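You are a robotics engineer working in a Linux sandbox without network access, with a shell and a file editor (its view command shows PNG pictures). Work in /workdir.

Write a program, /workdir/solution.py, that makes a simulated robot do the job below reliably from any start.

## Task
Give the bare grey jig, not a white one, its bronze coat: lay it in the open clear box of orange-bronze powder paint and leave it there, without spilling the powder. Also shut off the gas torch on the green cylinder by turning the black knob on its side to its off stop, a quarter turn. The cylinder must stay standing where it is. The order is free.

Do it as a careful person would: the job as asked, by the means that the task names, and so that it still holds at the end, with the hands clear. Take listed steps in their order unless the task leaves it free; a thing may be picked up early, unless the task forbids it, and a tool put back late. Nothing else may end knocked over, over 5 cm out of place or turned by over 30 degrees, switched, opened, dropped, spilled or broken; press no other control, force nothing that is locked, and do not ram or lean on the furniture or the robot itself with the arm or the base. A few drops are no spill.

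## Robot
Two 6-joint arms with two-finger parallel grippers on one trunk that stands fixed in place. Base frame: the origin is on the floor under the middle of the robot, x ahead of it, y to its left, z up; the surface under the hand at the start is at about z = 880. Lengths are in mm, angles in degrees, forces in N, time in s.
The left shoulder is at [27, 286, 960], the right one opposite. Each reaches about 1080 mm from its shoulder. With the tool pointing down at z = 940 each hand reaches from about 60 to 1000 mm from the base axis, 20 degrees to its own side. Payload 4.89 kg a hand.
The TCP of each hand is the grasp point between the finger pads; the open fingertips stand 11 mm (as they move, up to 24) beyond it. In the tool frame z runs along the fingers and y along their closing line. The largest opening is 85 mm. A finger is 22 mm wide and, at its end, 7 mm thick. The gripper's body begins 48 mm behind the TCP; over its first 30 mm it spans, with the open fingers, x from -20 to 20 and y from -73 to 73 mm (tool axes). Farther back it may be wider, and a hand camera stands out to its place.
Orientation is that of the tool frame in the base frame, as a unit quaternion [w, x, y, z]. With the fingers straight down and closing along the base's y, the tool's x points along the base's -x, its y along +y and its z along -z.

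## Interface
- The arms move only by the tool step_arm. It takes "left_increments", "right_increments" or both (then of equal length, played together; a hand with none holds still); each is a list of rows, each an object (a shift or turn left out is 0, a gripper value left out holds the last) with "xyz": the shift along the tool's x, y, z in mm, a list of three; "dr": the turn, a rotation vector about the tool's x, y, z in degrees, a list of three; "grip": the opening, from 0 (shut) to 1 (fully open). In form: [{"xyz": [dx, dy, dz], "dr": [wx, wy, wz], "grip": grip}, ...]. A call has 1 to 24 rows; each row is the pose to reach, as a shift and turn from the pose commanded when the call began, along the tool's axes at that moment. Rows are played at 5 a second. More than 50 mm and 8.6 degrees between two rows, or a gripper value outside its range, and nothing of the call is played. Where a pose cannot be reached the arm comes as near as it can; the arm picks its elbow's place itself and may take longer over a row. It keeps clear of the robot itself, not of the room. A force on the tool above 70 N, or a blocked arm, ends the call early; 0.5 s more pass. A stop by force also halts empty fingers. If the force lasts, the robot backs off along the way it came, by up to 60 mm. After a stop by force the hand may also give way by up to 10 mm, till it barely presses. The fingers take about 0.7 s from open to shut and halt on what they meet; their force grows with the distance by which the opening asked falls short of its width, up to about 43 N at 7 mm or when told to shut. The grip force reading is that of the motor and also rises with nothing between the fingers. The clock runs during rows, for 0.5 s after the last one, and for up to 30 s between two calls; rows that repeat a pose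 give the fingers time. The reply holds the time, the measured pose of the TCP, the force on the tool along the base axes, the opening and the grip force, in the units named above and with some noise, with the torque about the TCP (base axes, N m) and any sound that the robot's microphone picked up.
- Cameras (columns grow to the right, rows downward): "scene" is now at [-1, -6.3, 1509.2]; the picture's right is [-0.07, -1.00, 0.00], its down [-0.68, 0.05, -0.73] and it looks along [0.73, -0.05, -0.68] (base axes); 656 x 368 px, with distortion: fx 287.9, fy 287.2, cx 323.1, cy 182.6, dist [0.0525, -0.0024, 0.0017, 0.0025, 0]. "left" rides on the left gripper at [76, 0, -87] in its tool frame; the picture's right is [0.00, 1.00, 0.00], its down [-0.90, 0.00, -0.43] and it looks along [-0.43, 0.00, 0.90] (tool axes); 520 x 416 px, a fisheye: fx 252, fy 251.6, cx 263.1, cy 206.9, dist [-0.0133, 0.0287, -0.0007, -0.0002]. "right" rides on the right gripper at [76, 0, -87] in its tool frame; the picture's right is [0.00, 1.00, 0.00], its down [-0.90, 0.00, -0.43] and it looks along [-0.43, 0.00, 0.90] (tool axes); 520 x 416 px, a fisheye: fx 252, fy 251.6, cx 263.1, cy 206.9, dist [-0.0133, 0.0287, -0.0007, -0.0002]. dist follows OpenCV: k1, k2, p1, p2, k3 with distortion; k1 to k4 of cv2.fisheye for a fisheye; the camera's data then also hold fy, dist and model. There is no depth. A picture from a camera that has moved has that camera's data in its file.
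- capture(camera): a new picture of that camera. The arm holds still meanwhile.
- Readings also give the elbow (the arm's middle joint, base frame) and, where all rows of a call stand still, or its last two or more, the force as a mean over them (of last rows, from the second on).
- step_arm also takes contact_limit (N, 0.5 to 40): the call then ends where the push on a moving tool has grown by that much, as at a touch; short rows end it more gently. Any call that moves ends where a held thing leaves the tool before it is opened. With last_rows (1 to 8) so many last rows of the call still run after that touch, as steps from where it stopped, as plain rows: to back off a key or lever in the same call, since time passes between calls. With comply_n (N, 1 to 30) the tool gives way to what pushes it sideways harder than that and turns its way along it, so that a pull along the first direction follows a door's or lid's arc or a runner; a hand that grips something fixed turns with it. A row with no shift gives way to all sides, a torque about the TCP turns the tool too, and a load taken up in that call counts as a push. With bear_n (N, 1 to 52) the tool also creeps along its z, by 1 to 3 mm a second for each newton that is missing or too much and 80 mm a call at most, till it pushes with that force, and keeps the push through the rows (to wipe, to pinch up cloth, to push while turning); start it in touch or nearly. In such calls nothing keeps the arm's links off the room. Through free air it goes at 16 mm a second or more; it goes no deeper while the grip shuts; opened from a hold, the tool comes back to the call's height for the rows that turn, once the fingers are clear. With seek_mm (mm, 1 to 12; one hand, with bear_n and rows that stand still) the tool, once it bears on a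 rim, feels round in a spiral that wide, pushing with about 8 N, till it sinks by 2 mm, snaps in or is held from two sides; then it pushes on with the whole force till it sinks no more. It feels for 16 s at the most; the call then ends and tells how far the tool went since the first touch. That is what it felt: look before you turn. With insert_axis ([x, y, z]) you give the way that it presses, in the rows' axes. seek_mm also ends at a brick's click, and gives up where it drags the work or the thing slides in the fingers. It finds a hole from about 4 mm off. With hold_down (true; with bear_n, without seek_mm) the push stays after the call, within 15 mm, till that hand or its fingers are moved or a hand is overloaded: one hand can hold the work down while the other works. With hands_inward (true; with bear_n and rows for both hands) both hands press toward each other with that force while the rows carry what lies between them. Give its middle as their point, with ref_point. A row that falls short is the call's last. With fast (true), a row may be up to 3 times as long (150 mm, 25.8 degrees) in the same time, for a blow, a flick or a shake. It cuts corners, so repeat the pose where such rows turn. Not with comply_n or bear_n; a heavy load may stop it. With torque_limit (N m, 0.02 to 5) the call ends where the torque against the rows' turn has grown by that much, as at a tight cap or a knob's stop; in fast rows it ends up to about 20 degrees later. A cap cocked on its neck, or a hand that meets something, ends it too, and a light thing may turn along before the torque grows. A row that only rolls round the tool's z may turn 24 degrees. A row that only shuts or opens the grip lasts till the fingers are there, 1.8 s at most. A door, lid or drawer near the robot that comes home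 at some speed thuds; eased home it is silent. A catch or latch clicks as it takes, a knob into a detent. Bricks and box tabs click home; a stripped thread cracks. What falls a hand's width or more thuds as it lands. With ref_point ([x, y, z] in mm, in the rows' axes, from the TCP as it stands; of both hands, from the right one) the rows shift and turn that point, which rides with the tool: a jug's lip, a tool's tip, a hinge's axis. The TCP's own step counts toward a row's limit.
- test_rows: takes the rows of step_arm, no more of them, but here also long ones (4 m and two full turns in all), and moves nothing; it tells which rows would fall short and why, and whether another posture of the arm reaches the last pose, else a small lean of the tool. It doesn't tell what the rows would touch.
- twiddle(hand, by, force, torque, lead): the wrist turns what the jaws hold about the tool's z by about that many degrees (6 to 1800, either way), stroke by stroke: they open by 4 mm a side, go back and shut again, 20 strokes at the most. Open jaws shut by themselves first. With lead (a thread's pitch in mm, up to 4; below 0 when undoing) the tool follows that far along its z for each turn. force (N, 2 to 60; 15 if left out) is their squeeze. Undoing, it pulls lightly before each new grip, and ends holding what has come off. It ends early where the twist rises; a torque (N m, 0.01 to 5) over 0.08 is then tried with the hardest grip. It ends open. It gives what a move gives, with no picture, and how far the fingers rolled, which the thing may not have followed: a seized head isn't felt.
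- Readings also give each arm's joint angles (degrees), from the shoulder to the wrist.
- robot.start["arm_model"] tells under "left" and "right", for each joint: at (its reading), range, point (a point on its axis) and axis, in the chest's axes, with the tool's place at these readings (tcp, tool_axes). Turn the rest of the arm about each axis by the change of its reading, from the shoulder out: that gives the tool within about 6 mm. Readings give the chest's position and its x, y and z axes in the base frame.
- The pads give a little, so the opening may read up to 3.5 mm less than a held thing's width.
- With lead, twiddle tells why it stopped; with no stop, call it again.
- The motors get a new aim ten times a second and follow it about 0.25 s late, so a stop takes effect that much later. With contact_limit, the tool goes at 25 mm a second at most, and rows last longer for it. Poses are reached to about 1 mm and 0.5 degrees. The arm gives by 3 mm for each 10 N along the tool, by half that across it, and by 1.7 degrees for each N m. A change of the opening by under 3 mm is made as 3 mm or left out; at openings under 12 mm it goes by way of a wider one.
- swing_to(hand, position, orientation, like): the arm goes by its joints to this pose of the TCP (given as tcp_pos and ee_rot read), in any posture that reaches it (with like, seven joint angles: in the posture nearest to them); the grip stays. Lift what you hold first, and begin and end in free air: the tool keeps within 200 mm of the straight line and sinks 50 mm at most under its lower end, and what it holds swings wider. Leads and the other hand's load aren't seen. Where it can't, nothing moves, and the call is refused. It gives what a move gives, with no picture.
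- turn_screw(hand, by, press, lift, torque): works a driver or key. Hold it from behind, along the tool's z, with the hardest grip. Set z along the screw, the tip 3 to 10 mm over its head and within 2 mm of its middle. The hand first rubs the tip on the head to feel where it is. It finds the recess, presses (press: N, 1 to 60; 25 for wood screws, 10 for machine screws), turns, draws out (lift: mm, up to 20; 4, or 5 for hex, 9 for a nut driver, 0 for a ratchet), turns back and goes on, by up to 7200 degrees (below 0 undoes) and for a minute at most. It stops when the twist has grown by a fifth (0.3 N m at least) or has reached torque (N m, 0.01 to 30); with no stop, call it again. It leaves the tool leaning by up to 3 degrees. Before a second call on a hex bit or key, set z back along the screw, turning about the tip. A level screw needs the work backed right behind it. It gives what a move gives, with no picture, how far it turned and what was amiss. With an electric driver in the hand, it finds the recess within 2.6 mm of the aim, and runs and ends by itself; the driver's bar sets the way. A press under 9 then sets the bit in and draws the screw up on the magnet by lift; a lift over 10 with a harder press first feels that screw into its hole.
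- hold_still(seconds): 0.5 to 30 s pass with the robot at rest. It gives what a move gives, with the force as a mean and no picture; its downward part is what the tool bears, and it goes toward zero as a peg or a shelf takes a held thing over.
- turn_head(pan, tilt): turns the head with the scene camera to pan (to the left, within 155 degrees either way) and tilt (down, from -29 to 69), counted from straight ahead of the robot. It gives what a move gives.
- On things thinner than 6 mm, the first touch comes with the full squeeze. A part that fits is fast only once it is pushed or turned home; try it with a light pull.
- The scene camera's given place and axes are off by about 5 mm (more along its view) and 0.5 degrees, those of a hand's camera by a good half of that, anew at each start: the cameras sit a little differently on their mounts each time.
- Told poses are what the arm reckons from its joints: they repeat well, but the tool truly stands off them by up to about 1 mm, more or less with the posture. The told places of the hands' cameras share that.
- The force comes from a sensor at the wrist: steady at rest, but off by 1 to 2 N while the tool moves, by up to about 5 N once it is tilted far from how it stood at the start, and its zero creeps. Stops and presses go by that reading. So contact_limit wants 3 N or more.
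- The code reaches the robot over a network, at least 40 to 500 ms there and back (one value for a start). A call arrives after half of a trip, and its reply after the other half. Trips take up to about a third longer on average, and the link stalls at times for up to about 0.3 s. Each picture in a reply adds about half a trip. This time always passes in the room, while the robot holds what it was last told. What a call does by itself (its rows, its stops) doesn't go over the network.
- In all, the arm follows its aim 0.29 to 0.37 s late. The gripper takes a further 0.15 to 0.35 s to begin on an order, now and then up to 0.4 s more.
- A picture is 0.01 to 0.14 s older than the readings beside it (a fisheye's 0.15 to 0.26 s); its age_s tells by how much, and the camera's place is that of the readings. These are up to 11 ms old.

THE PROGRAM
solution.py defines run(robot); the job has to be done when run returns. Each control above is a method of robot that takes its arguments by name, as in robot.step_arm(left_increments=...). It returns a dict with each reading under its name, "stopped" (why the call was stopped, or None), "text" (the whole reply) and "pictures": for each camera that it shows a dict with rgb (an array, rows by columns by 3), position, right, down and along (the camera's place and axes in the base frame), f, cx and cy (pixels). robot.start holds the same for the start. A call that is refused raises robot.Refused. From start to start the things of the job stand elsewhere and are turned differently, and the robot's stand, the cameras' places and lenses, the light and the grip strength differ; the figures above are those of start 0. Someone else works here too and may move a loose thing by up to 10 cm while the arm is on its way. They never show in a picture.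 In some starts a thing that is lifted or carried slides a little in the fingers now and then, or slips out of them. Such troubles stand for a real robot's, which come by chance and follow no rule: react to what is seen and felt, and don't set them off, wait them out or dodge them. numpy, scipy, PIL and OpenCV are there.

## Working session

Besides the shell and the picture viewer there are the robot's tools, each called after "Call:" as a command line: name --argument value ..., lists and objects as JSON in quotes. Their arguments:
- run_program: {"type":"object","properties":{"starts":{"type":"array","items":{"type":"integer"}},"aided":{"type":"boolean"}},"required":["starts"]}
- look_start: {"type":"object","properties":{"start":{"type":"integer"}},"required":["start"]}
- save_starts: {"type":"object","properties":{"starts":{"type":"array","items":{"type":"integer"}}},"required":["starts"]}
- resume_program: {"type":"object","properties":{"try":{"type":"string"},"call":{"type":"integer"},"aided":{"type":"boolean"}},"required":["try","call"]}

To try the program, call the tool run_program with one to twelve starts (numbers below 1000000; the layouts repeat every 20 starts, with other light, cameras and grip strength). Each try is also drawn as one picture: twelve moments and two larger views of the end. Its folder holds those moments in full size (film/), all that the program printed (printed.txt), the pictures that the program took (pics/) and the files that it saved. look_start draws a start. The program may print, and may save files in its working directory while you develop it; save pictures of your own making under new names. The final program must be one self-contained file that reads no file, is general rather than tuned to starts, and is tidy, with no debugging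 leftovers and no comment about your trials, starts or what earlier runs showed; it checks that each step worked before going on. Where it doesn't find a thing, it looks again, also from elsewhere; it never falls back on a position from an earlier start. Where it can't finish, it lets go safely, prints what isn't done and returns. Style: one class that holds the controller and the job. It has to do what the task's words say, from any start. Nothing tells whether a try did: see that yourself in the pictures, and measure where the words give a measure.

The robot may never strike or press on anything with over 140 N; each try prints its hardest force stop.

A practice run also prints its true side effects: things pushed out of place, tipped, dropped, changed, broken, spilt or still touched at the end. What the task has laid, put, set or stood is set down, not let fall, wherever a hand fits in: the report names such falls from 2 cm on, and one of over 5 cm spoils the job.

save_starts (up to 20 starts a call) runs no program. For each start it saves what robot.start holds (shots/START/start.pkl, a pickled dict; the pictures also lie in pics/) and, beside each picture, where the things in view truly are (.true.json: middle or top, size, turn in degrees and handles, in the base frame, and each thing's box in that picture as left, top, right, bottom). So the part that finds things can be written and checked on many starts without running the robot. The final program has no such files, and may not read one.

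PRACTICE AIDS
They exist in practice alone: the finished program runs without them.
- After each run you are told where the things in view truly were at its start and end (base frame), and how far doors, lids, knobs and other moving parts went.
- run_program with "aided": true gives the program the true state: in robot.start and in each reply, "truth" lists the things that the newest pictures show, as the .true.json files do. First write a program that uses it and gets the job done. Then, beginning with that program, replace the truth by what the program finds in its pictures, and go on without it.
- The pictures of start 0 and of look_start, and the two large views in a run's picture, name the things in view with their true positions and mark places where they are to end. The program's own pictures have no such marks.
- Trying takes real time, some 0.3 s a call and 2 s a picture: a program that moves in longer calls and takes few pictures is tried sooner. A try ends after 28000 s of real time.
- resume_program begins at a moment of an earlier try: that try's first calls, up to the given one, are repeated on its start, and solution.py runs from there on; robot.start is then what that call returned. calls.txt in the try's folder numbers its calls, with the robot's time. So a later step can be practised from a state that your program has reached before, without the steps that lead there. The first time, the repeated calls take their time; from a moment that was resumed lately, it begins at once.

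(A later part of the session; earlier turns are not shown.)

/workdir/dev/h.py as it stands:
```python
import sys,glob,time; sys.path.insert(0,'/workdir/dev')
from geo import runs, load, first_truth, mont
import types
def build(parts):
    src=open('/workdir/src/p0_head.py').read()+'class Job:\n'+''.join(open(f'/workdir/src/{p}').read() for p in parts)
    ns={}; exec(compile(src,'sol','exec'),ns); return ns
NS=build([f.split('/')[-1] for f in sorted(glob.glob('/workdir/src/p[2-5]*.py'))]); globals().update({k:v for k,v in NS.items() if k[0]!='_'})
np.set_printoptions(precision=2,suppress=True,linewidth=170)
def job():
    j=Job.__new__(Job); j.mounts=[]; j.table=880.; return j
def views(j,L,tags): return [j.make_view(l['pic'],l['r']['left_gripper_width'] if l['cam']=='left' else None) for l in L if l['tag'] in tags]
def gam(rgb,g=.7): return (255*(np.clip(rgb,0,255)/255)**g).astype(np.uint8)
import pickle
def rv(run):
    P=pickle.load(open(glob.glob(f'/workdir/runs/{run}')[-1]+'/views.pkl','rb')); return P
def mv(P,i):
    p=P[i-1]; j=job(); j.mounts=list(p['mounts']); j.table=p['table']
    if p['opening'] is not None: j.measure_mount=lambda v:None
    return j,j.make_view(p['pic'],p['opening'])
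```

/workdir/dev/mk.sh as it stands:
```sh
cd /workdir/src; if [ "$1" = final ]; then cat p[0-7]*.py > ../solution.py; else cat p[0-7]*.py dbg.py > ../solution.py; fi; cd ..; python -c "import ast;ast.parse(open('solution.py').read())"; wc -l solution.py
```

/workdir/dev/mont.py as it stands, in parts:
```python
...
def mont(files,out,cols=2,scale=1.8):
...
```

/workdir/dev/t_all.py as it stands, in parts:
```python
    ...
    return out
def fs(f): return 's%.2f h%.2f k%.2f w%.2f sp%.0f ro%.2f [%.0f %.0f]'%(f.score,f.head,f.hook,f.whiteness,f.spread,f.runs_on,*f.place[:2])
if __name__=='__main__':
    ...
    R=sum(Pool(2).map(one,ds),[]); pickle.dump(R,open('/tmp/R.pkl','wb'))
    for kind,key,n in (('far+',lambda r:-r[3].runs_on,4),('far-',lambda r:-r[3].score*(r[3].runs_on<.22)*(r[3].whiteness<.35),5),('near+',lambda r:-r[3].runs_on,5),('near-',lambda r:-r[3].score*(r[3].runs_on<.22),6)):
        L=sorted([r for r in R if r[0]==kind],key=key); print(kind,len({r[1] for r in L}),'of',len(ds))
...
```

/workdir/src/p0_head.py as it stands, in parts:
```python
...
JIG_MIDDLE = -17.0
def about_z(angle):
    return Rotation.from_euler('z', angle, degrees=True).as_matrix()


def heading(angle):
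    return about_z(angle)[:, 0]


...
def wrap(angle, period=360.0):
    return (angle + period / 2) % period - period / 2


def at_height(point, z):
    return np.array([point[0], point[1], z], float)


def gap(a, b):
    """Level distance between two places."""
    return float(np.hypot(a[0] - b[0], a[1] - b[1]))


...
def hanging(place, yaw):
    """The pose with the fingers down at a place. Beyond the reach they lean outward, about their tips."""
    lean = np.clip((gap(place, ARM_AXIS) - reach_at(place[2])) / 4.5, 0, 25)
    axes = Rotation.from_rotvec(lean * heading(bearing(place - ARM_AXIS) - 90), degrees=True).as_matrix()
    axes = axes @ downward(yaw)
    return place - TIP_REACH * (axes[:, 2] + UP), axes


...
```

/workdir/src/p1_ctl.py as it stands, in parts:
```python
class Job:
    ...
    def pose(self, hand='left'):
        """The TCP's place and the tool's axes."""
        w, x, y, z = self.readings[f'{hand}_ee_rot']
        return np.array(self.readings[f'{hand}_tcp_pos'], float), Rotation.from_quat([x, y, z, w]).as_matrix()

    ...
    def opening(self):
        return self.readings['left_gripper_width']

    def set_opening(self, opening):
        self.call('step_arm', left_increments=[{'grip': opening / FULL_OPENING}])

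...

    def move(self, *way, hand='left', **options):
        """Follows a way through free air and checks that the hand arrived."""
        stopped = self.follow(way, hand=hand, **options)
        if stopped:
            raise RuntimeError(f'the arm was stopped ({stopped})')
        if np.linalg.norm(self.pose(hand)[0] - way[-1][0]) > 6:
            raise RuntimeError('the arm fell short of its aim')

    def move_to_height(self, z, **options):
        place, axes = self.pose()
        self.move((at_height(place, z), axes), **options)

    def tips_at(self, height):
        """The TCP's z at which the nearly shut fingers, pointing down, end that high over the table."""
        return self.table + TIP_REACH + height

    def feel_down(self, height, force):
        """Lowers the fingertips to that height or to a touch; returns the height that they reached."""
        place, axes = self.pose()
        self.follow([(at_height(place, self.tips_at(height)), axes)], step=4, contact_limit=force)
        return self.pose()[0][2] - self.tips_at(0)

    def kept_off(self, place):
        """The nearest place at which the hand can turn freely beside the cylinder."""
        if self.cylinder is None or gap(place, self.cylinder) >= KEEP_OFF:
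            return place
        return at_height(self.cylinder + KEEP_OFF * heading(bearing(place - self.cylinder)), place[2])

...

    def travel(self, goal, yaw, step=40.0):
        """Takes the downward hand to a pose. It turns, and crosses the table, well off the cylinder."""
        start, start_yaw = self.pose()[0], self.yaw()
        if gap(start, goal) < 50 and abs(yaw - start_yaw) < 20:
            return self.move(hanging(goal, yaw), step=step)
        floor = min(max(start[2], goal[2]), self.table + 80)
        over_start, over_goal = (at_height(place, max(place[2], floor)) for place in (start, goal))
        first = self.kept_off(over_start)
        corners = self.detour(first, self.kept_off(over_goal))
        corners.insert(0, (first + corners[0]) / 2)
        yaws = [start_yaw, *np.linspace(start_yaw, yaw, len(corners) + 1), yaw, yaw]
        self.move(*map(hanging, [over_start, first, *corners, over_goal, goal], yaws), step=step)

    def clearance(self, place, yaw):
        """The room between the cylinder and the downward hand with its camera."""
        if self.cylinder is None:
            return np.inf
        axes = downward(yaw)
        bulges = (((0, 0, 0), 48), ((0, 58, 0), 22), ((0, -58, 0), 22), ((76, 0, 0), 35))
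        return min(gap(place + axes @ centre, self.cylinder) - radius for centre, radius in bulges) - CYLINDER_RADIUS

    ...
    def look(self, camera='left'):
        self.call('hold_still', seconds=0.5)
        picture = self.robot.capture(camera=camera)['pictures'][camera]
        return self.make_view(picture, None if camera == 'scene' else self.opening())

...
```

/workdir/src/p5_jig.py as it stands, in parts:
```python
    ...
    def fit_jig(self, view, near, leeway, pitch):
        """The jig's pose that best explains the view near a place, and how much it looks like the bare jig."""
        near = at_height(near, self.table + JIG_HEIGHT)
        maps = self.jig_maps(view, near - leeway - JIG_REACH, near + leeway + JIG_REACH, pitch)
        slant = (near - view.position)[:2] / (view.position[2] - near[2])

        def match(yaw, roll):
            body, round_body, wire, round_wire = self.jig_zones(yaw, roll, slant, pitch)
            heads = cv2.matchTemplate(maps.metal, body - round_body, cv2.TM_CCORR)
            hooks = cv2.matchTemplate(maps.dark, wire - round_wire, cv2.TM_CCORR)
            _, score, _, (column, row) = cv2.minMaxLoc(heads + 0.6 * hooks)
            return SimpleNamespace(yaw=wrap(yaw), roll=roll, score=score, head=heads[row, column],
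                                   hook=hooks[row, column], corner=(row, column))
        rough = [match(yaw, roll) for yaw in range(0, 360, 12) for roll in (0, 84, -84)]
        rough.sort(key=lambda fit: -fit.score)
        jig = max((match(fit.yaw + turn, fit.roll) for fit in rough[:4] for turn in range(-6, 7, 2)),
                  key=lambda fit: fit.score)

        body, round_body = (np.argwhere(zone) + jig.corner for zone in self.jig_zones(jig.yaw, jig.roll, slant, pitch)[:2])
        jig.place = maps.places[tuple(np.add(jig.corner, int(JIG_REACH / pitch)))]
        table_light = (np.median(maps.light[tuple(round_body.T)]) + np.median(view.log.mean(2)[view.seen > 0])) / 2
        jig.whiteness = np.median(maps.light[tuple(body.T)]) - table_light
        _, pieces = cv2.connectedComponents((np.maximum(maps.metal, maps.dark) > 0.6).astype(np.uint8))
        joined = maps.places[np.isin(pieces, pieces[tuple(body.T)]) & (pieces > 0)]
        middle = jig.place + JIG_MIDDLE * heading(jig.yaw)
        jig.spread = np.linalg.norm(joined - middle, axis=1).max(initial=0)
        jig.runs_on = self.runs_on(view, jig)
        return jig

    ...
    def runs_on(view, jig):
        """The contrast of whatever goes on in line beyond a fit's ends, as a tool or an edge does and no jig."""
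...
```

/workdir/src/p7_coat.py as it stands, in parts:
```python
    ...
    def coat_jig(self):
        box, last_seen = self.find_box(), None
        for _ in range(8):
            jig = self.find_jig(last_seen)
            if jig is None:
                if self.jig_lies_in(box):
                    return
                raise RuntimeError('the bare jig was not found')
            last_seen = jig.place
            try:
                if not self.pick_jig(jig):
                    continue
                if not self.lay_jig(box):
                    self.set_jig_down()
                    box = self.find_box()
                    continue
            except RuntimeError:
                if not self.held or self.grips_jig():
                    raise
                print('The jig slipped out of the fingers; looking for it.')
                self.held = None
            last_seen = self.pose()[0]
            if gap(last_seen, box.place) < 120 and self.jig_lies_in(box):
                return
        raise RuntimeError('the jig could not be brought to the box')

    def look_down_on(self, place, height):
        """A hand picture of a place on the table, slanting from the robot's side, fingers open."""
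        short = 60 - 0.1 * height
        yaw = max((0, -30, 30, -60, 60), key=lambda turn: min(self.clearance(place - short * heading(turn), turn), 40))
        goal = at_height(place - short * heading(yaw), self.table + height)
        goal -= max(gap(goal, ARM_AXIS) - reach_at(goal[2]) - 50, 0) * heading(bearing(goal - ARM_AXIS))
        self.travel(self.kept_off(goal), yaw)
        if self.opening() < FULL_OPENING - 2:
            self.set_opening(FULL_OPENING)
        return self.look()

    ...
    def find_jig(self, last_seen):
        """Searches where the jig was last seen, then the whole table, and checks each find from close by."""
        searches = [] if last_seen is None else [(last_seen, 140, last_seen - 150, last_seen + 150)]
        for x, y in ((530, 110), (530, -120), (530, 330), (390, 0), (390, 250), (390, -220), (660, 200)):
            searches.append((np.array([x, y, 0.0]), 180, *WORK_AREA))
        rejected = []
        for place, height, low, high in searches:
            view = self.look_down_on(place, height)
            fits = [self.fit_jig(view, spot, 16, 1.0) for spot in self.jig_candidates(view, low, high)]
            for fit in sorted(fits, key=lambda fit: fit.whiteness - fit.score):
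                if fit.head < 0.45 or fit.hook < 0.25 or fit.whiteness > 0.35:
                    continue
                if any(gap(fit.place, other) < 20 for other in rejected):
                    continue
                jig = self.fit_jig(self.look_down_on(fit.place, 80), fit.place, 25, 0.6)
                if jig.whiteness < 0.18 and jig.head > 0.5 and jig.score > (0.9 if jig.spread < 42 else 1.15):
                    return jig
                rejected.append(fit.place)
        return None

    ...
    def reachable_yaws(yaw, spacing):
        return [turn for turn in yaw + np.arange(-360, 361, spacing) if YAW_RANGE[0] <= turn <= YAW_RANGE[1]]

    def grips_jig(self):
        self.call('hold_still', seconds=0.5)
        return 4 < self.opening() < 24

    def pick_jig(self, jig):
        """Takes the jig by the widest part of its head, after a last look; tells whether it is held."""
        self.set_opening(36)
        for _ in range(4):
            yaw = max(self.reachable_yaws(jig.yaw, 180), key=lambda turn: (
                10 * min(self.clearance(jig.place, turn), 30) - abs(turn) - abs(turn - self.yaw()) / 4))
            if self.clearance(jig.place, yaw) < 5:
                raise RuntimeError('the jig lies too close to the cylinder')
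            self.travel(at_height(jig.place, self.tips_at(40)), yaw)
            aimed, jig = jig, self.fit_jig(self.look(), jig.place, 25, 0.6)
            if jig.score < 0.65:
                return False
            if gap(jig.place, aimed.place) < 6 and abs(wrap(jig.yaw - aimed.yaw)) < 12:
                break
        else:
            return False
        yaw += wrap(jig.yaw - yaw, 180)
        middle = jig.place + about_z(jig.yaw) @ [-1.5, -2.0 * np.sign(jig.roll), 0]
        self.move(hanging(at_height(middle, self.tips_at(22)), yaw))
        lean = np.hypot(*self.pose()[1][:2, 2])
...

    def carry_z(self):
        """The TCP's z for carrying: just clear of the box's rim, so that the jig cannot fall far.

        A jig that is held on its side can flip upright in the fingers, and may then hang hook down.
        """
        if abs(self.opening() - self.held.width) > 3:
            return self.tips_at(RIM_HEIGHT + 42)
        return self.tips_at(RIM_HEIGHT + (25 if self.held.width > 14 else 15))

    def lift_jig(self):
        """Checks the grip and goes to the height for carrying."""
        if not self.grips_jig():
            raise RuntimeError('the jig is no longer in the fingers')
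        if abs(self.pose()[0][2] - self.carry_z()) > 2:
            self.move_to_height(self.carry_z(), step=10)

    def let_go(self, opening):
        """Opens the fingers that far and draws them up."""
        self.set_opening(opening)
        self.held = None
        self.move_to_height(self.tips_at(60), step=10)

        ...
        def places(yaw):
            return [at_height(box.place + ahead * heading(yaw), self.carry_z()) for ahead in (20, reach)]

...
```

```bash
cd /workdir; python - <<'E'
def sub(path, old, new):
    s=open(path).read(); assert s.count(old)==1, (path, old, s.count(old))
    open(path,'w').write(s.replace(old,new))
sub('src/p5_jig.py','''        _, pieces = cv2.connectedComponents((np.maximum(maps.metal, maps.dark) > 0.6).astype(np.uint8))
        joined = maps.places[np.isin(pieces, pieces[tuple(body.T)]) & (pieces > 0)]
        middle = jig.place + JIG_MIDDLE * heading(jig.yaw)
        jig.spread = np.linalg.norm(joined - middle, axis=1).max(initial=0)
        jig.runs_on = self.runs_on(view, jig)
''','''        jig.likeness = jig.score - 0.7 * self.runs_on(view, jig)
''')
sub('src/p7_coat.py','''            for fit in sorted(fits, key=lambda fit: fit.whiteness - fit.score):
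                if fit.head < 0.45 or fit.hook < 0.25 or fit.whiteness > 0.35:
                    continue
                if any(gap(fit.place, other) < 20 for other in rejected):
                    continue
                jig = self.fit_jig(self.look_down_on(fit.place, 80), fit.place, 25, 0.6)
                if jig.whiteness < 0.18 and jig.head > 0.5 and jig.score > (0.9 if jig.spread < 42 else 1.15):
                    return jig
''','''            for fit in sorted(fits, key=lambda fit: fit.whiteness - fit.likeness):
                if fit.likeness < 0.62 or fit.head < 0.42 or fit.whiteness > 0.35:
                    continue
                if sum(gap(fit.place, other) < 20 for other in rejected) > 1:
                    continue
                jig = self.fit_jig(self.look_down_on(fit.place, 80), fit.place, 14, 0.6)
                if jig.likeness > 0.88 and jig.head > 0.5 and jig.whiteness < 0.18:
                    return jig
''')
sub('src/p7_coat.py','''            aimed, jig = jig, self.fit_jig(self.look(), jig.place, 25, 0.6)
            if jig.score < 0.65:
''','''            aimed, jig = jig, self.fit_jig(self.look(), jig.place, 14, 0.6)
            if jig.score < 0.62 or jig.whiteness > 0.25:
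''')
sub('src/p7_coat.py','''        self.travel(self.kept_off(goal), yaw)
''','''        self.travel(self.kept_off(goal), yaw, slack=100)
''')
sub('src/p1_ctl.py','''    def move(self, *way, hand='left', **options):
        """Follows a way through free air and checks that the hand arrived."""
''','''    def move(self, *way, hand='left', slack=6.0, **options):
        """Follows a way through free air and checks that the hand arrived, to within the slack."""
''')
sub('src/p1_ctl.py','''way[-1][0]) > 6:''','''way[-1][0]) > slack:''')
sub('src/p1_ctl.py','''    def travel(self, goal, yaw, step=40.0):''','''    def travel(self, goal, yaw, **options):''')
sub('src/p1_ctl.py','''hanging(goal, yaw), step=step)''','''hanging(goal, yaw), **options)''')
sub('src/p1_ctl.py','''goal], yaws), step=step)''','''goal], yaws), **options)''')
sub('dev/t_all.py',"""sp%.0f ro%.2f [%.0f %.0f]'%(f.score,f.head,f.hook,f.whiteness,f.spread,f.runs_on,""","""L%.2f [%.0f %.0f]'%(f.score,f.head,f.hook,f.whiteness,f.likeness,""")
sub('dev/t_all.py',"""(('far+',lambda r:-r[3].runs_on,4),('far-',lambda r:-r[3].score*(r[3].runs_on<.22)*(r[3].whiteness<.35),5),('near+',lambda r:-r[3].runs_on,5),('near-',lambda r:-r[3].score*(r[3].runs_on<.22),6))""",
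"""(('far+',lambda r:r[3].likeness,4),('far-',lambda r:-r[3].likeness*(r[3].whiteness<.35),5),('near+',lambda r:r[3].score,5),('near-',lambda r:-r[3].likeness*(r[3].whiteness<.18),6))""")
E
python - <<'E'
import sys; sys.path.insert(0,'/workdir/dev')
from h import *
ims=[]
for r in ('017_start1000','012_start117','017_start2005'):
    P=rv(r)
    for i in (11,12): ims.append(gam(P[i-1]['pic']['rgb']))
mont([ims[i] for i in (0,2,4,1,3,5)],'/workdir/pics/a.png',3,1)
E
grep -h 'p1[12] fit_jig' runs/017_start1000/trace.txt runs/012_start117/trace.txt | cut -c1-160
```

```text
59 t127.0 p11 fit_jig  -> {yaw=66.00 roll=-84 score=1.28 head=0.75 hook=0.89 place=[450.1, 145.1, 885.7] whiteness=-0.20 spread=30.46} w 85.3
63 t135.3 p12 fit_jig  -> {yaw=64.00 roll=-84 score=0.76 head=0.65 hook=0.19 place=[449.9, 143.7, 885.7] whiteness=-0.12 spread=27.27} w 36.0
61 t131.2 p11 fit_jig  -> {yaw=52.00 roll=-84 score=1.24 head=0.74 hook=0.83 place=[599.0, 179.0, 885.7] whiteness=-0.23 spread=30.85} w 85.0
65 t139.2 p12 fit_jig  -> {yaw=54.00 roll=-84 score=0.88 head=0.55 hook=0.54 place=[599.4, 180.0, 885.7] whiteness=-0.20 spread=30.56} w 36.3
```

View /workdir/pics/a.png

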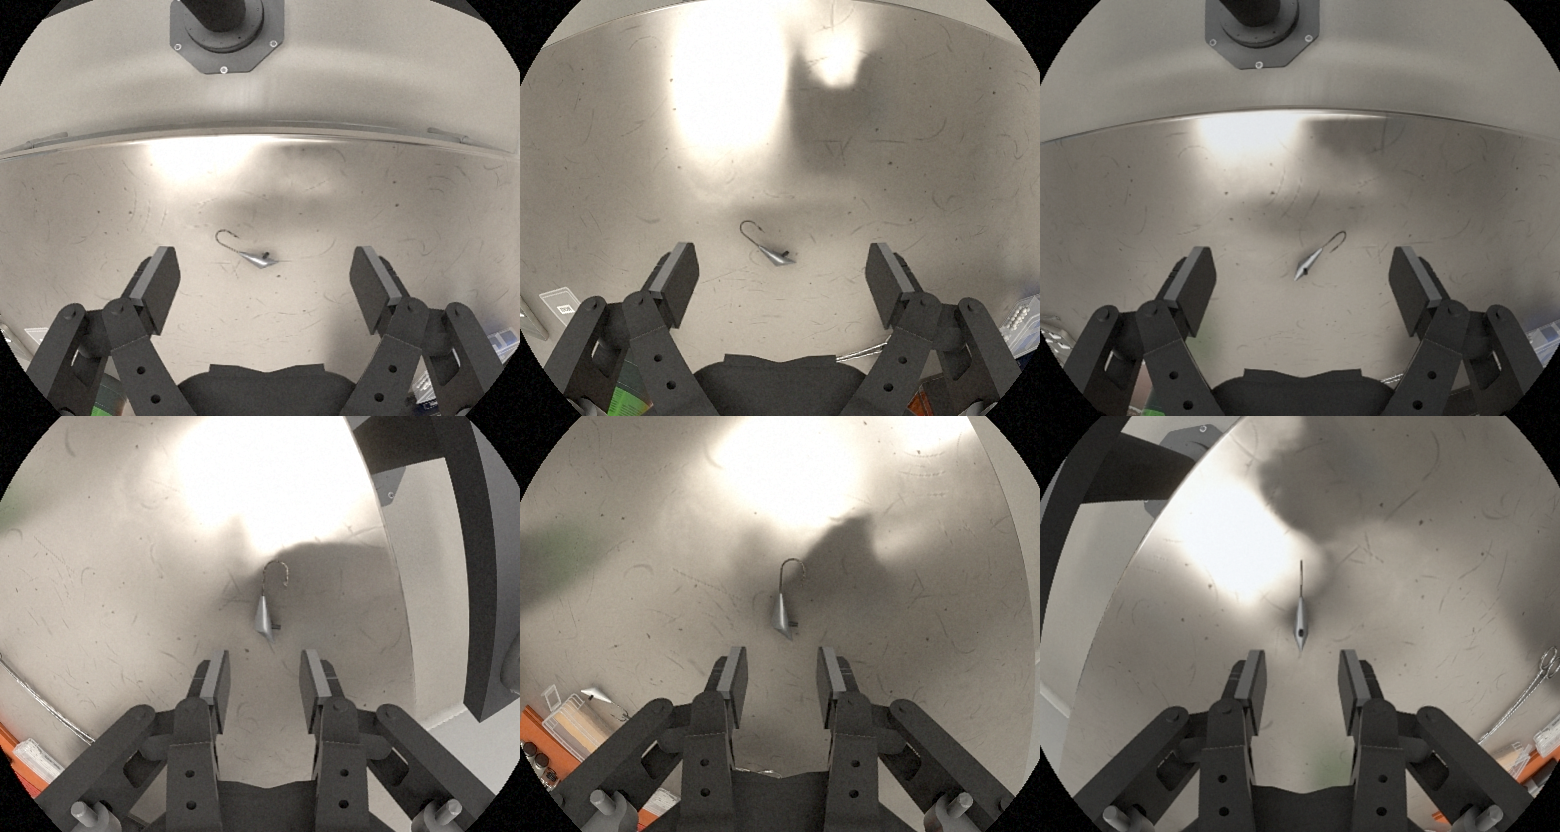

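```bash
cd /workdir; python - <<'E'
def sub(path, old, new):
    s=open(path).read(); assert s.count(old)==1, (path, old, s.count(old))
    open(path,'w').write(s.replace(old,new))
s=open('src/p7_coat.py').read()
i=s.index('    def pick_jig'); k=s.index('    def carry_z')
s=s[:i]+'''    def pick_jig(self, jig, opening):
        """Takes the jig by the widest part of its head, if a last look shows it unmoved; tells whether it is held."""
        yaw = max(self.reachable_yaws(jig.yaw, 180), key=lambda turn: (
            10 * min(self.clearance(jig.place, turn), 30) - abs(turn) - abs(turn - self.yaw()) / 4))
        if self.clearance(jig.place, yaw) < 5:
            raise RuntimeError('the jig lies too close to the cylinder')
        self.set_opening(opening)
        self.travel(at_height(jig.place, self.tips_at(40)), yaw)
        seen = self.fit_jig(self.look(), jig.place, 14, 0.6)
        if gap(seen.place, jig.place) < 6 and abs(wrap(seen.yaw - jig.yaw)) < 12 and seen.head > 0.35:
            jig = seen
        elif seen.head < 0.35 or seen.score > 0.9:
            return False
        yaw += wrap(jig.yaw - yaw, 180)
        middle = jig.place + about_z(jig.yaw) @ [-1.5, -2.0 * np.sign(jig.roll), 0]
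        self.move(hanging(at_height(middle, self.tips_at(22)), yaw))
        lean = np.hypot(*self.pose()[1][:2, 2])
        if self.feel_down(-7, force=4) < 3 + 27 * lean:
            self.move_to_height(self.pose()[0][2] + 1.7)
            self.set_opening(0)
            if self.grips_jig():
                nose = 1 if abs(wrap(jig.yaw - yaw)) < 90 else -1
                self.held = SimpleNamespace(place=middle, yaw=yaw, nose=nose, width=self.opening())
                self.lift_jig()
                return True
        self.let_go(opening)
        return False

'''+s[k:]
open('src/p7_coat.py','w').write(s)
sub('src/p7_coat.py','''        for _ in range(8):
            jig = self.find_jig(last_seen)''','''        for opening in (36, 36, 25, 36, 25, 48, 25, 36):
            jig = self.find_jig(last_seen)''')
sub('src/p7_coat.py','self.pick_jig(jig):','self.pick_jig(jig, opening):')
sub('src/p7_coat.py','''                if fit.likeness < 0.62 or fit.head < 0.42 or fit.whiteness > 0.35:
                    continue
                if sum(gap(fit.place, other) < 20 for other in rejected) > 1:
                    continue
                jig = self.fit_jig(self.look_down_on(fit.place, 80), fit.place, 14, 0.6)
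''','''                looks = sum(gap(fit.place, other) < 20 for other in rejected)
                if fit.likeness < 0.62 or fit.head < 0.42 or fit.whiteness > 0.35 or looks > 1:
                    continue
                jig = self.fit_jig(self.look_down_on(fit.place, 80 + 25 * looks), fit.place, 14, 0.6)
''')
E
sh dev/mk.sh; python dev/t_all.py
```

```text
1037 solution.py
far+ 28 of 28
    017_start3006 0 s0.86 h0.68 k0.30 w0.26 L0.84 [452 -102]
    012_start119 0 s0.86 h0.51 k0.59 w-0.05 L0.85 [404 -107]
    009_start105 1 s0.94 h0.63 k0.52 w0.05 L0.86 [468 154]
    010_start116 1 s0.89 h0.65 k0.41 w0.23 L0.88 [600 362]
far- 28 of 28
    017_start6003 5 s0.73 h0.65 k0.14 w-0.03 L0.69 [406 180]
    009_start109 1 s0.66 h0.65 k0.02 w0.04 L0.66 [748 258]
    012_start117 2 s0.66 h0.57 k0.14 w0.15 L0.66 [757 257]
    009_start109 7 s0.65 h0.34 k0.52 w-0.29 L0.64 [339 130]
    017_start6003 2 s0.66 h0.66 k-0.00 w-0.46 L0.63 [748 -44]
near+ 28 of 28
    017_start1000 12 s0.77 h0.64 k0.21 w-0.12 L0.74 [450 144]
    012_start117 12 s0.87 h0.56 k0.53 w-0.20 L0.84 [599 180]
    017_start3006 12 s1.03 h0.48 k0.92 w-0.29 L0.98 [452 -98]
    009_start106 12 s1.06 h0.51 k0.91 w-0.36 L1.01 [449 -99]
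    009_start109 12 s1.06 h0.58 k0.80 w-0.22 L0.96 [513 -74]
near- 28 of 28
    009_start114 9 s1.03 h0.49 k0.91 w-0.16 L0.79 [723 183]
    017_start5001 9 s1.03 h0.51 k0.88 w-0.06 L0.73 [722 83]
    009_start101 9 s1.01 h0.51 k0.82 w-0.06 L0.72 [719 89]
    010_start121 9 s0.96 h0.50 k0.78 w-0.07 L0.70 [718 91]
    012_start127 9 s0.97 h0.58 k0.65 w-0.26 L0.68 [719 196]
    012_start127 9 s0.96 h0.56 k0.67 w-0.25 L0.67 [719 195]
017_start3006 13 s0.94 h0.61 k0.55 w-0.13 L0.72 [748 2] 150.0 0
017_start3006 15 s0.91 h0.49 k0.70 w-0.17 L0.81 [754 -2] 162.0 -84
017_start3006 16 s0.87 h0.49 k0.63 w0.33 L0.59 [738 19] -78.0 0
017_start3006 19 s0.78 h0.68 k0.17 w-0.09 L0.77 [742 -2] -172.0 0
017_start3013 13 s0.92 h0.64 k0.47 w-0.08 L0.78 [746 -60] 70.0 -84
013_start1000 13 s0.82 h0.78 k0.07 w-0.19 L0.80 [613 165] -116.0 -84
013_start1000 16 s1.26 h0.73 k0.89 w-0.26 L1.20 [611 165] -118.0 -84
```

```bash
cd /workdir; sh dev/mk.sh final; awk 'length>120{print FILENAME": "FNR": "length}' src/p*.py; python - <<'E'
import ast,re
s=open('/workdir/solution.py').read(); t=ast.parse(s)
names=[n.name for n in ast.walk(t) if isinstance(n,ast.FunctionDef)]+[x.id for n in t.body if isinstance(n,ast.Assign) for x in n.targets]+[a.asname or a.name for n in t.body if isinstance(n,(ast.Import,ast.ImportFrom)) for a in n.names]
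print([n for n in names if len(re.findall(r'\b'+n+r'\b',s))<2])
E
sh dev/mk.sh
```

```text
965 solution.py
src/p1_ctl.py: 100: 121
src/p5_jig.py: 34: 121
src/p5_jig.py: 62: 123
src/p5_jig.py: 85: 127
src/p6_knob.py: 55: 125
['__init__']
1037 solution.py
```

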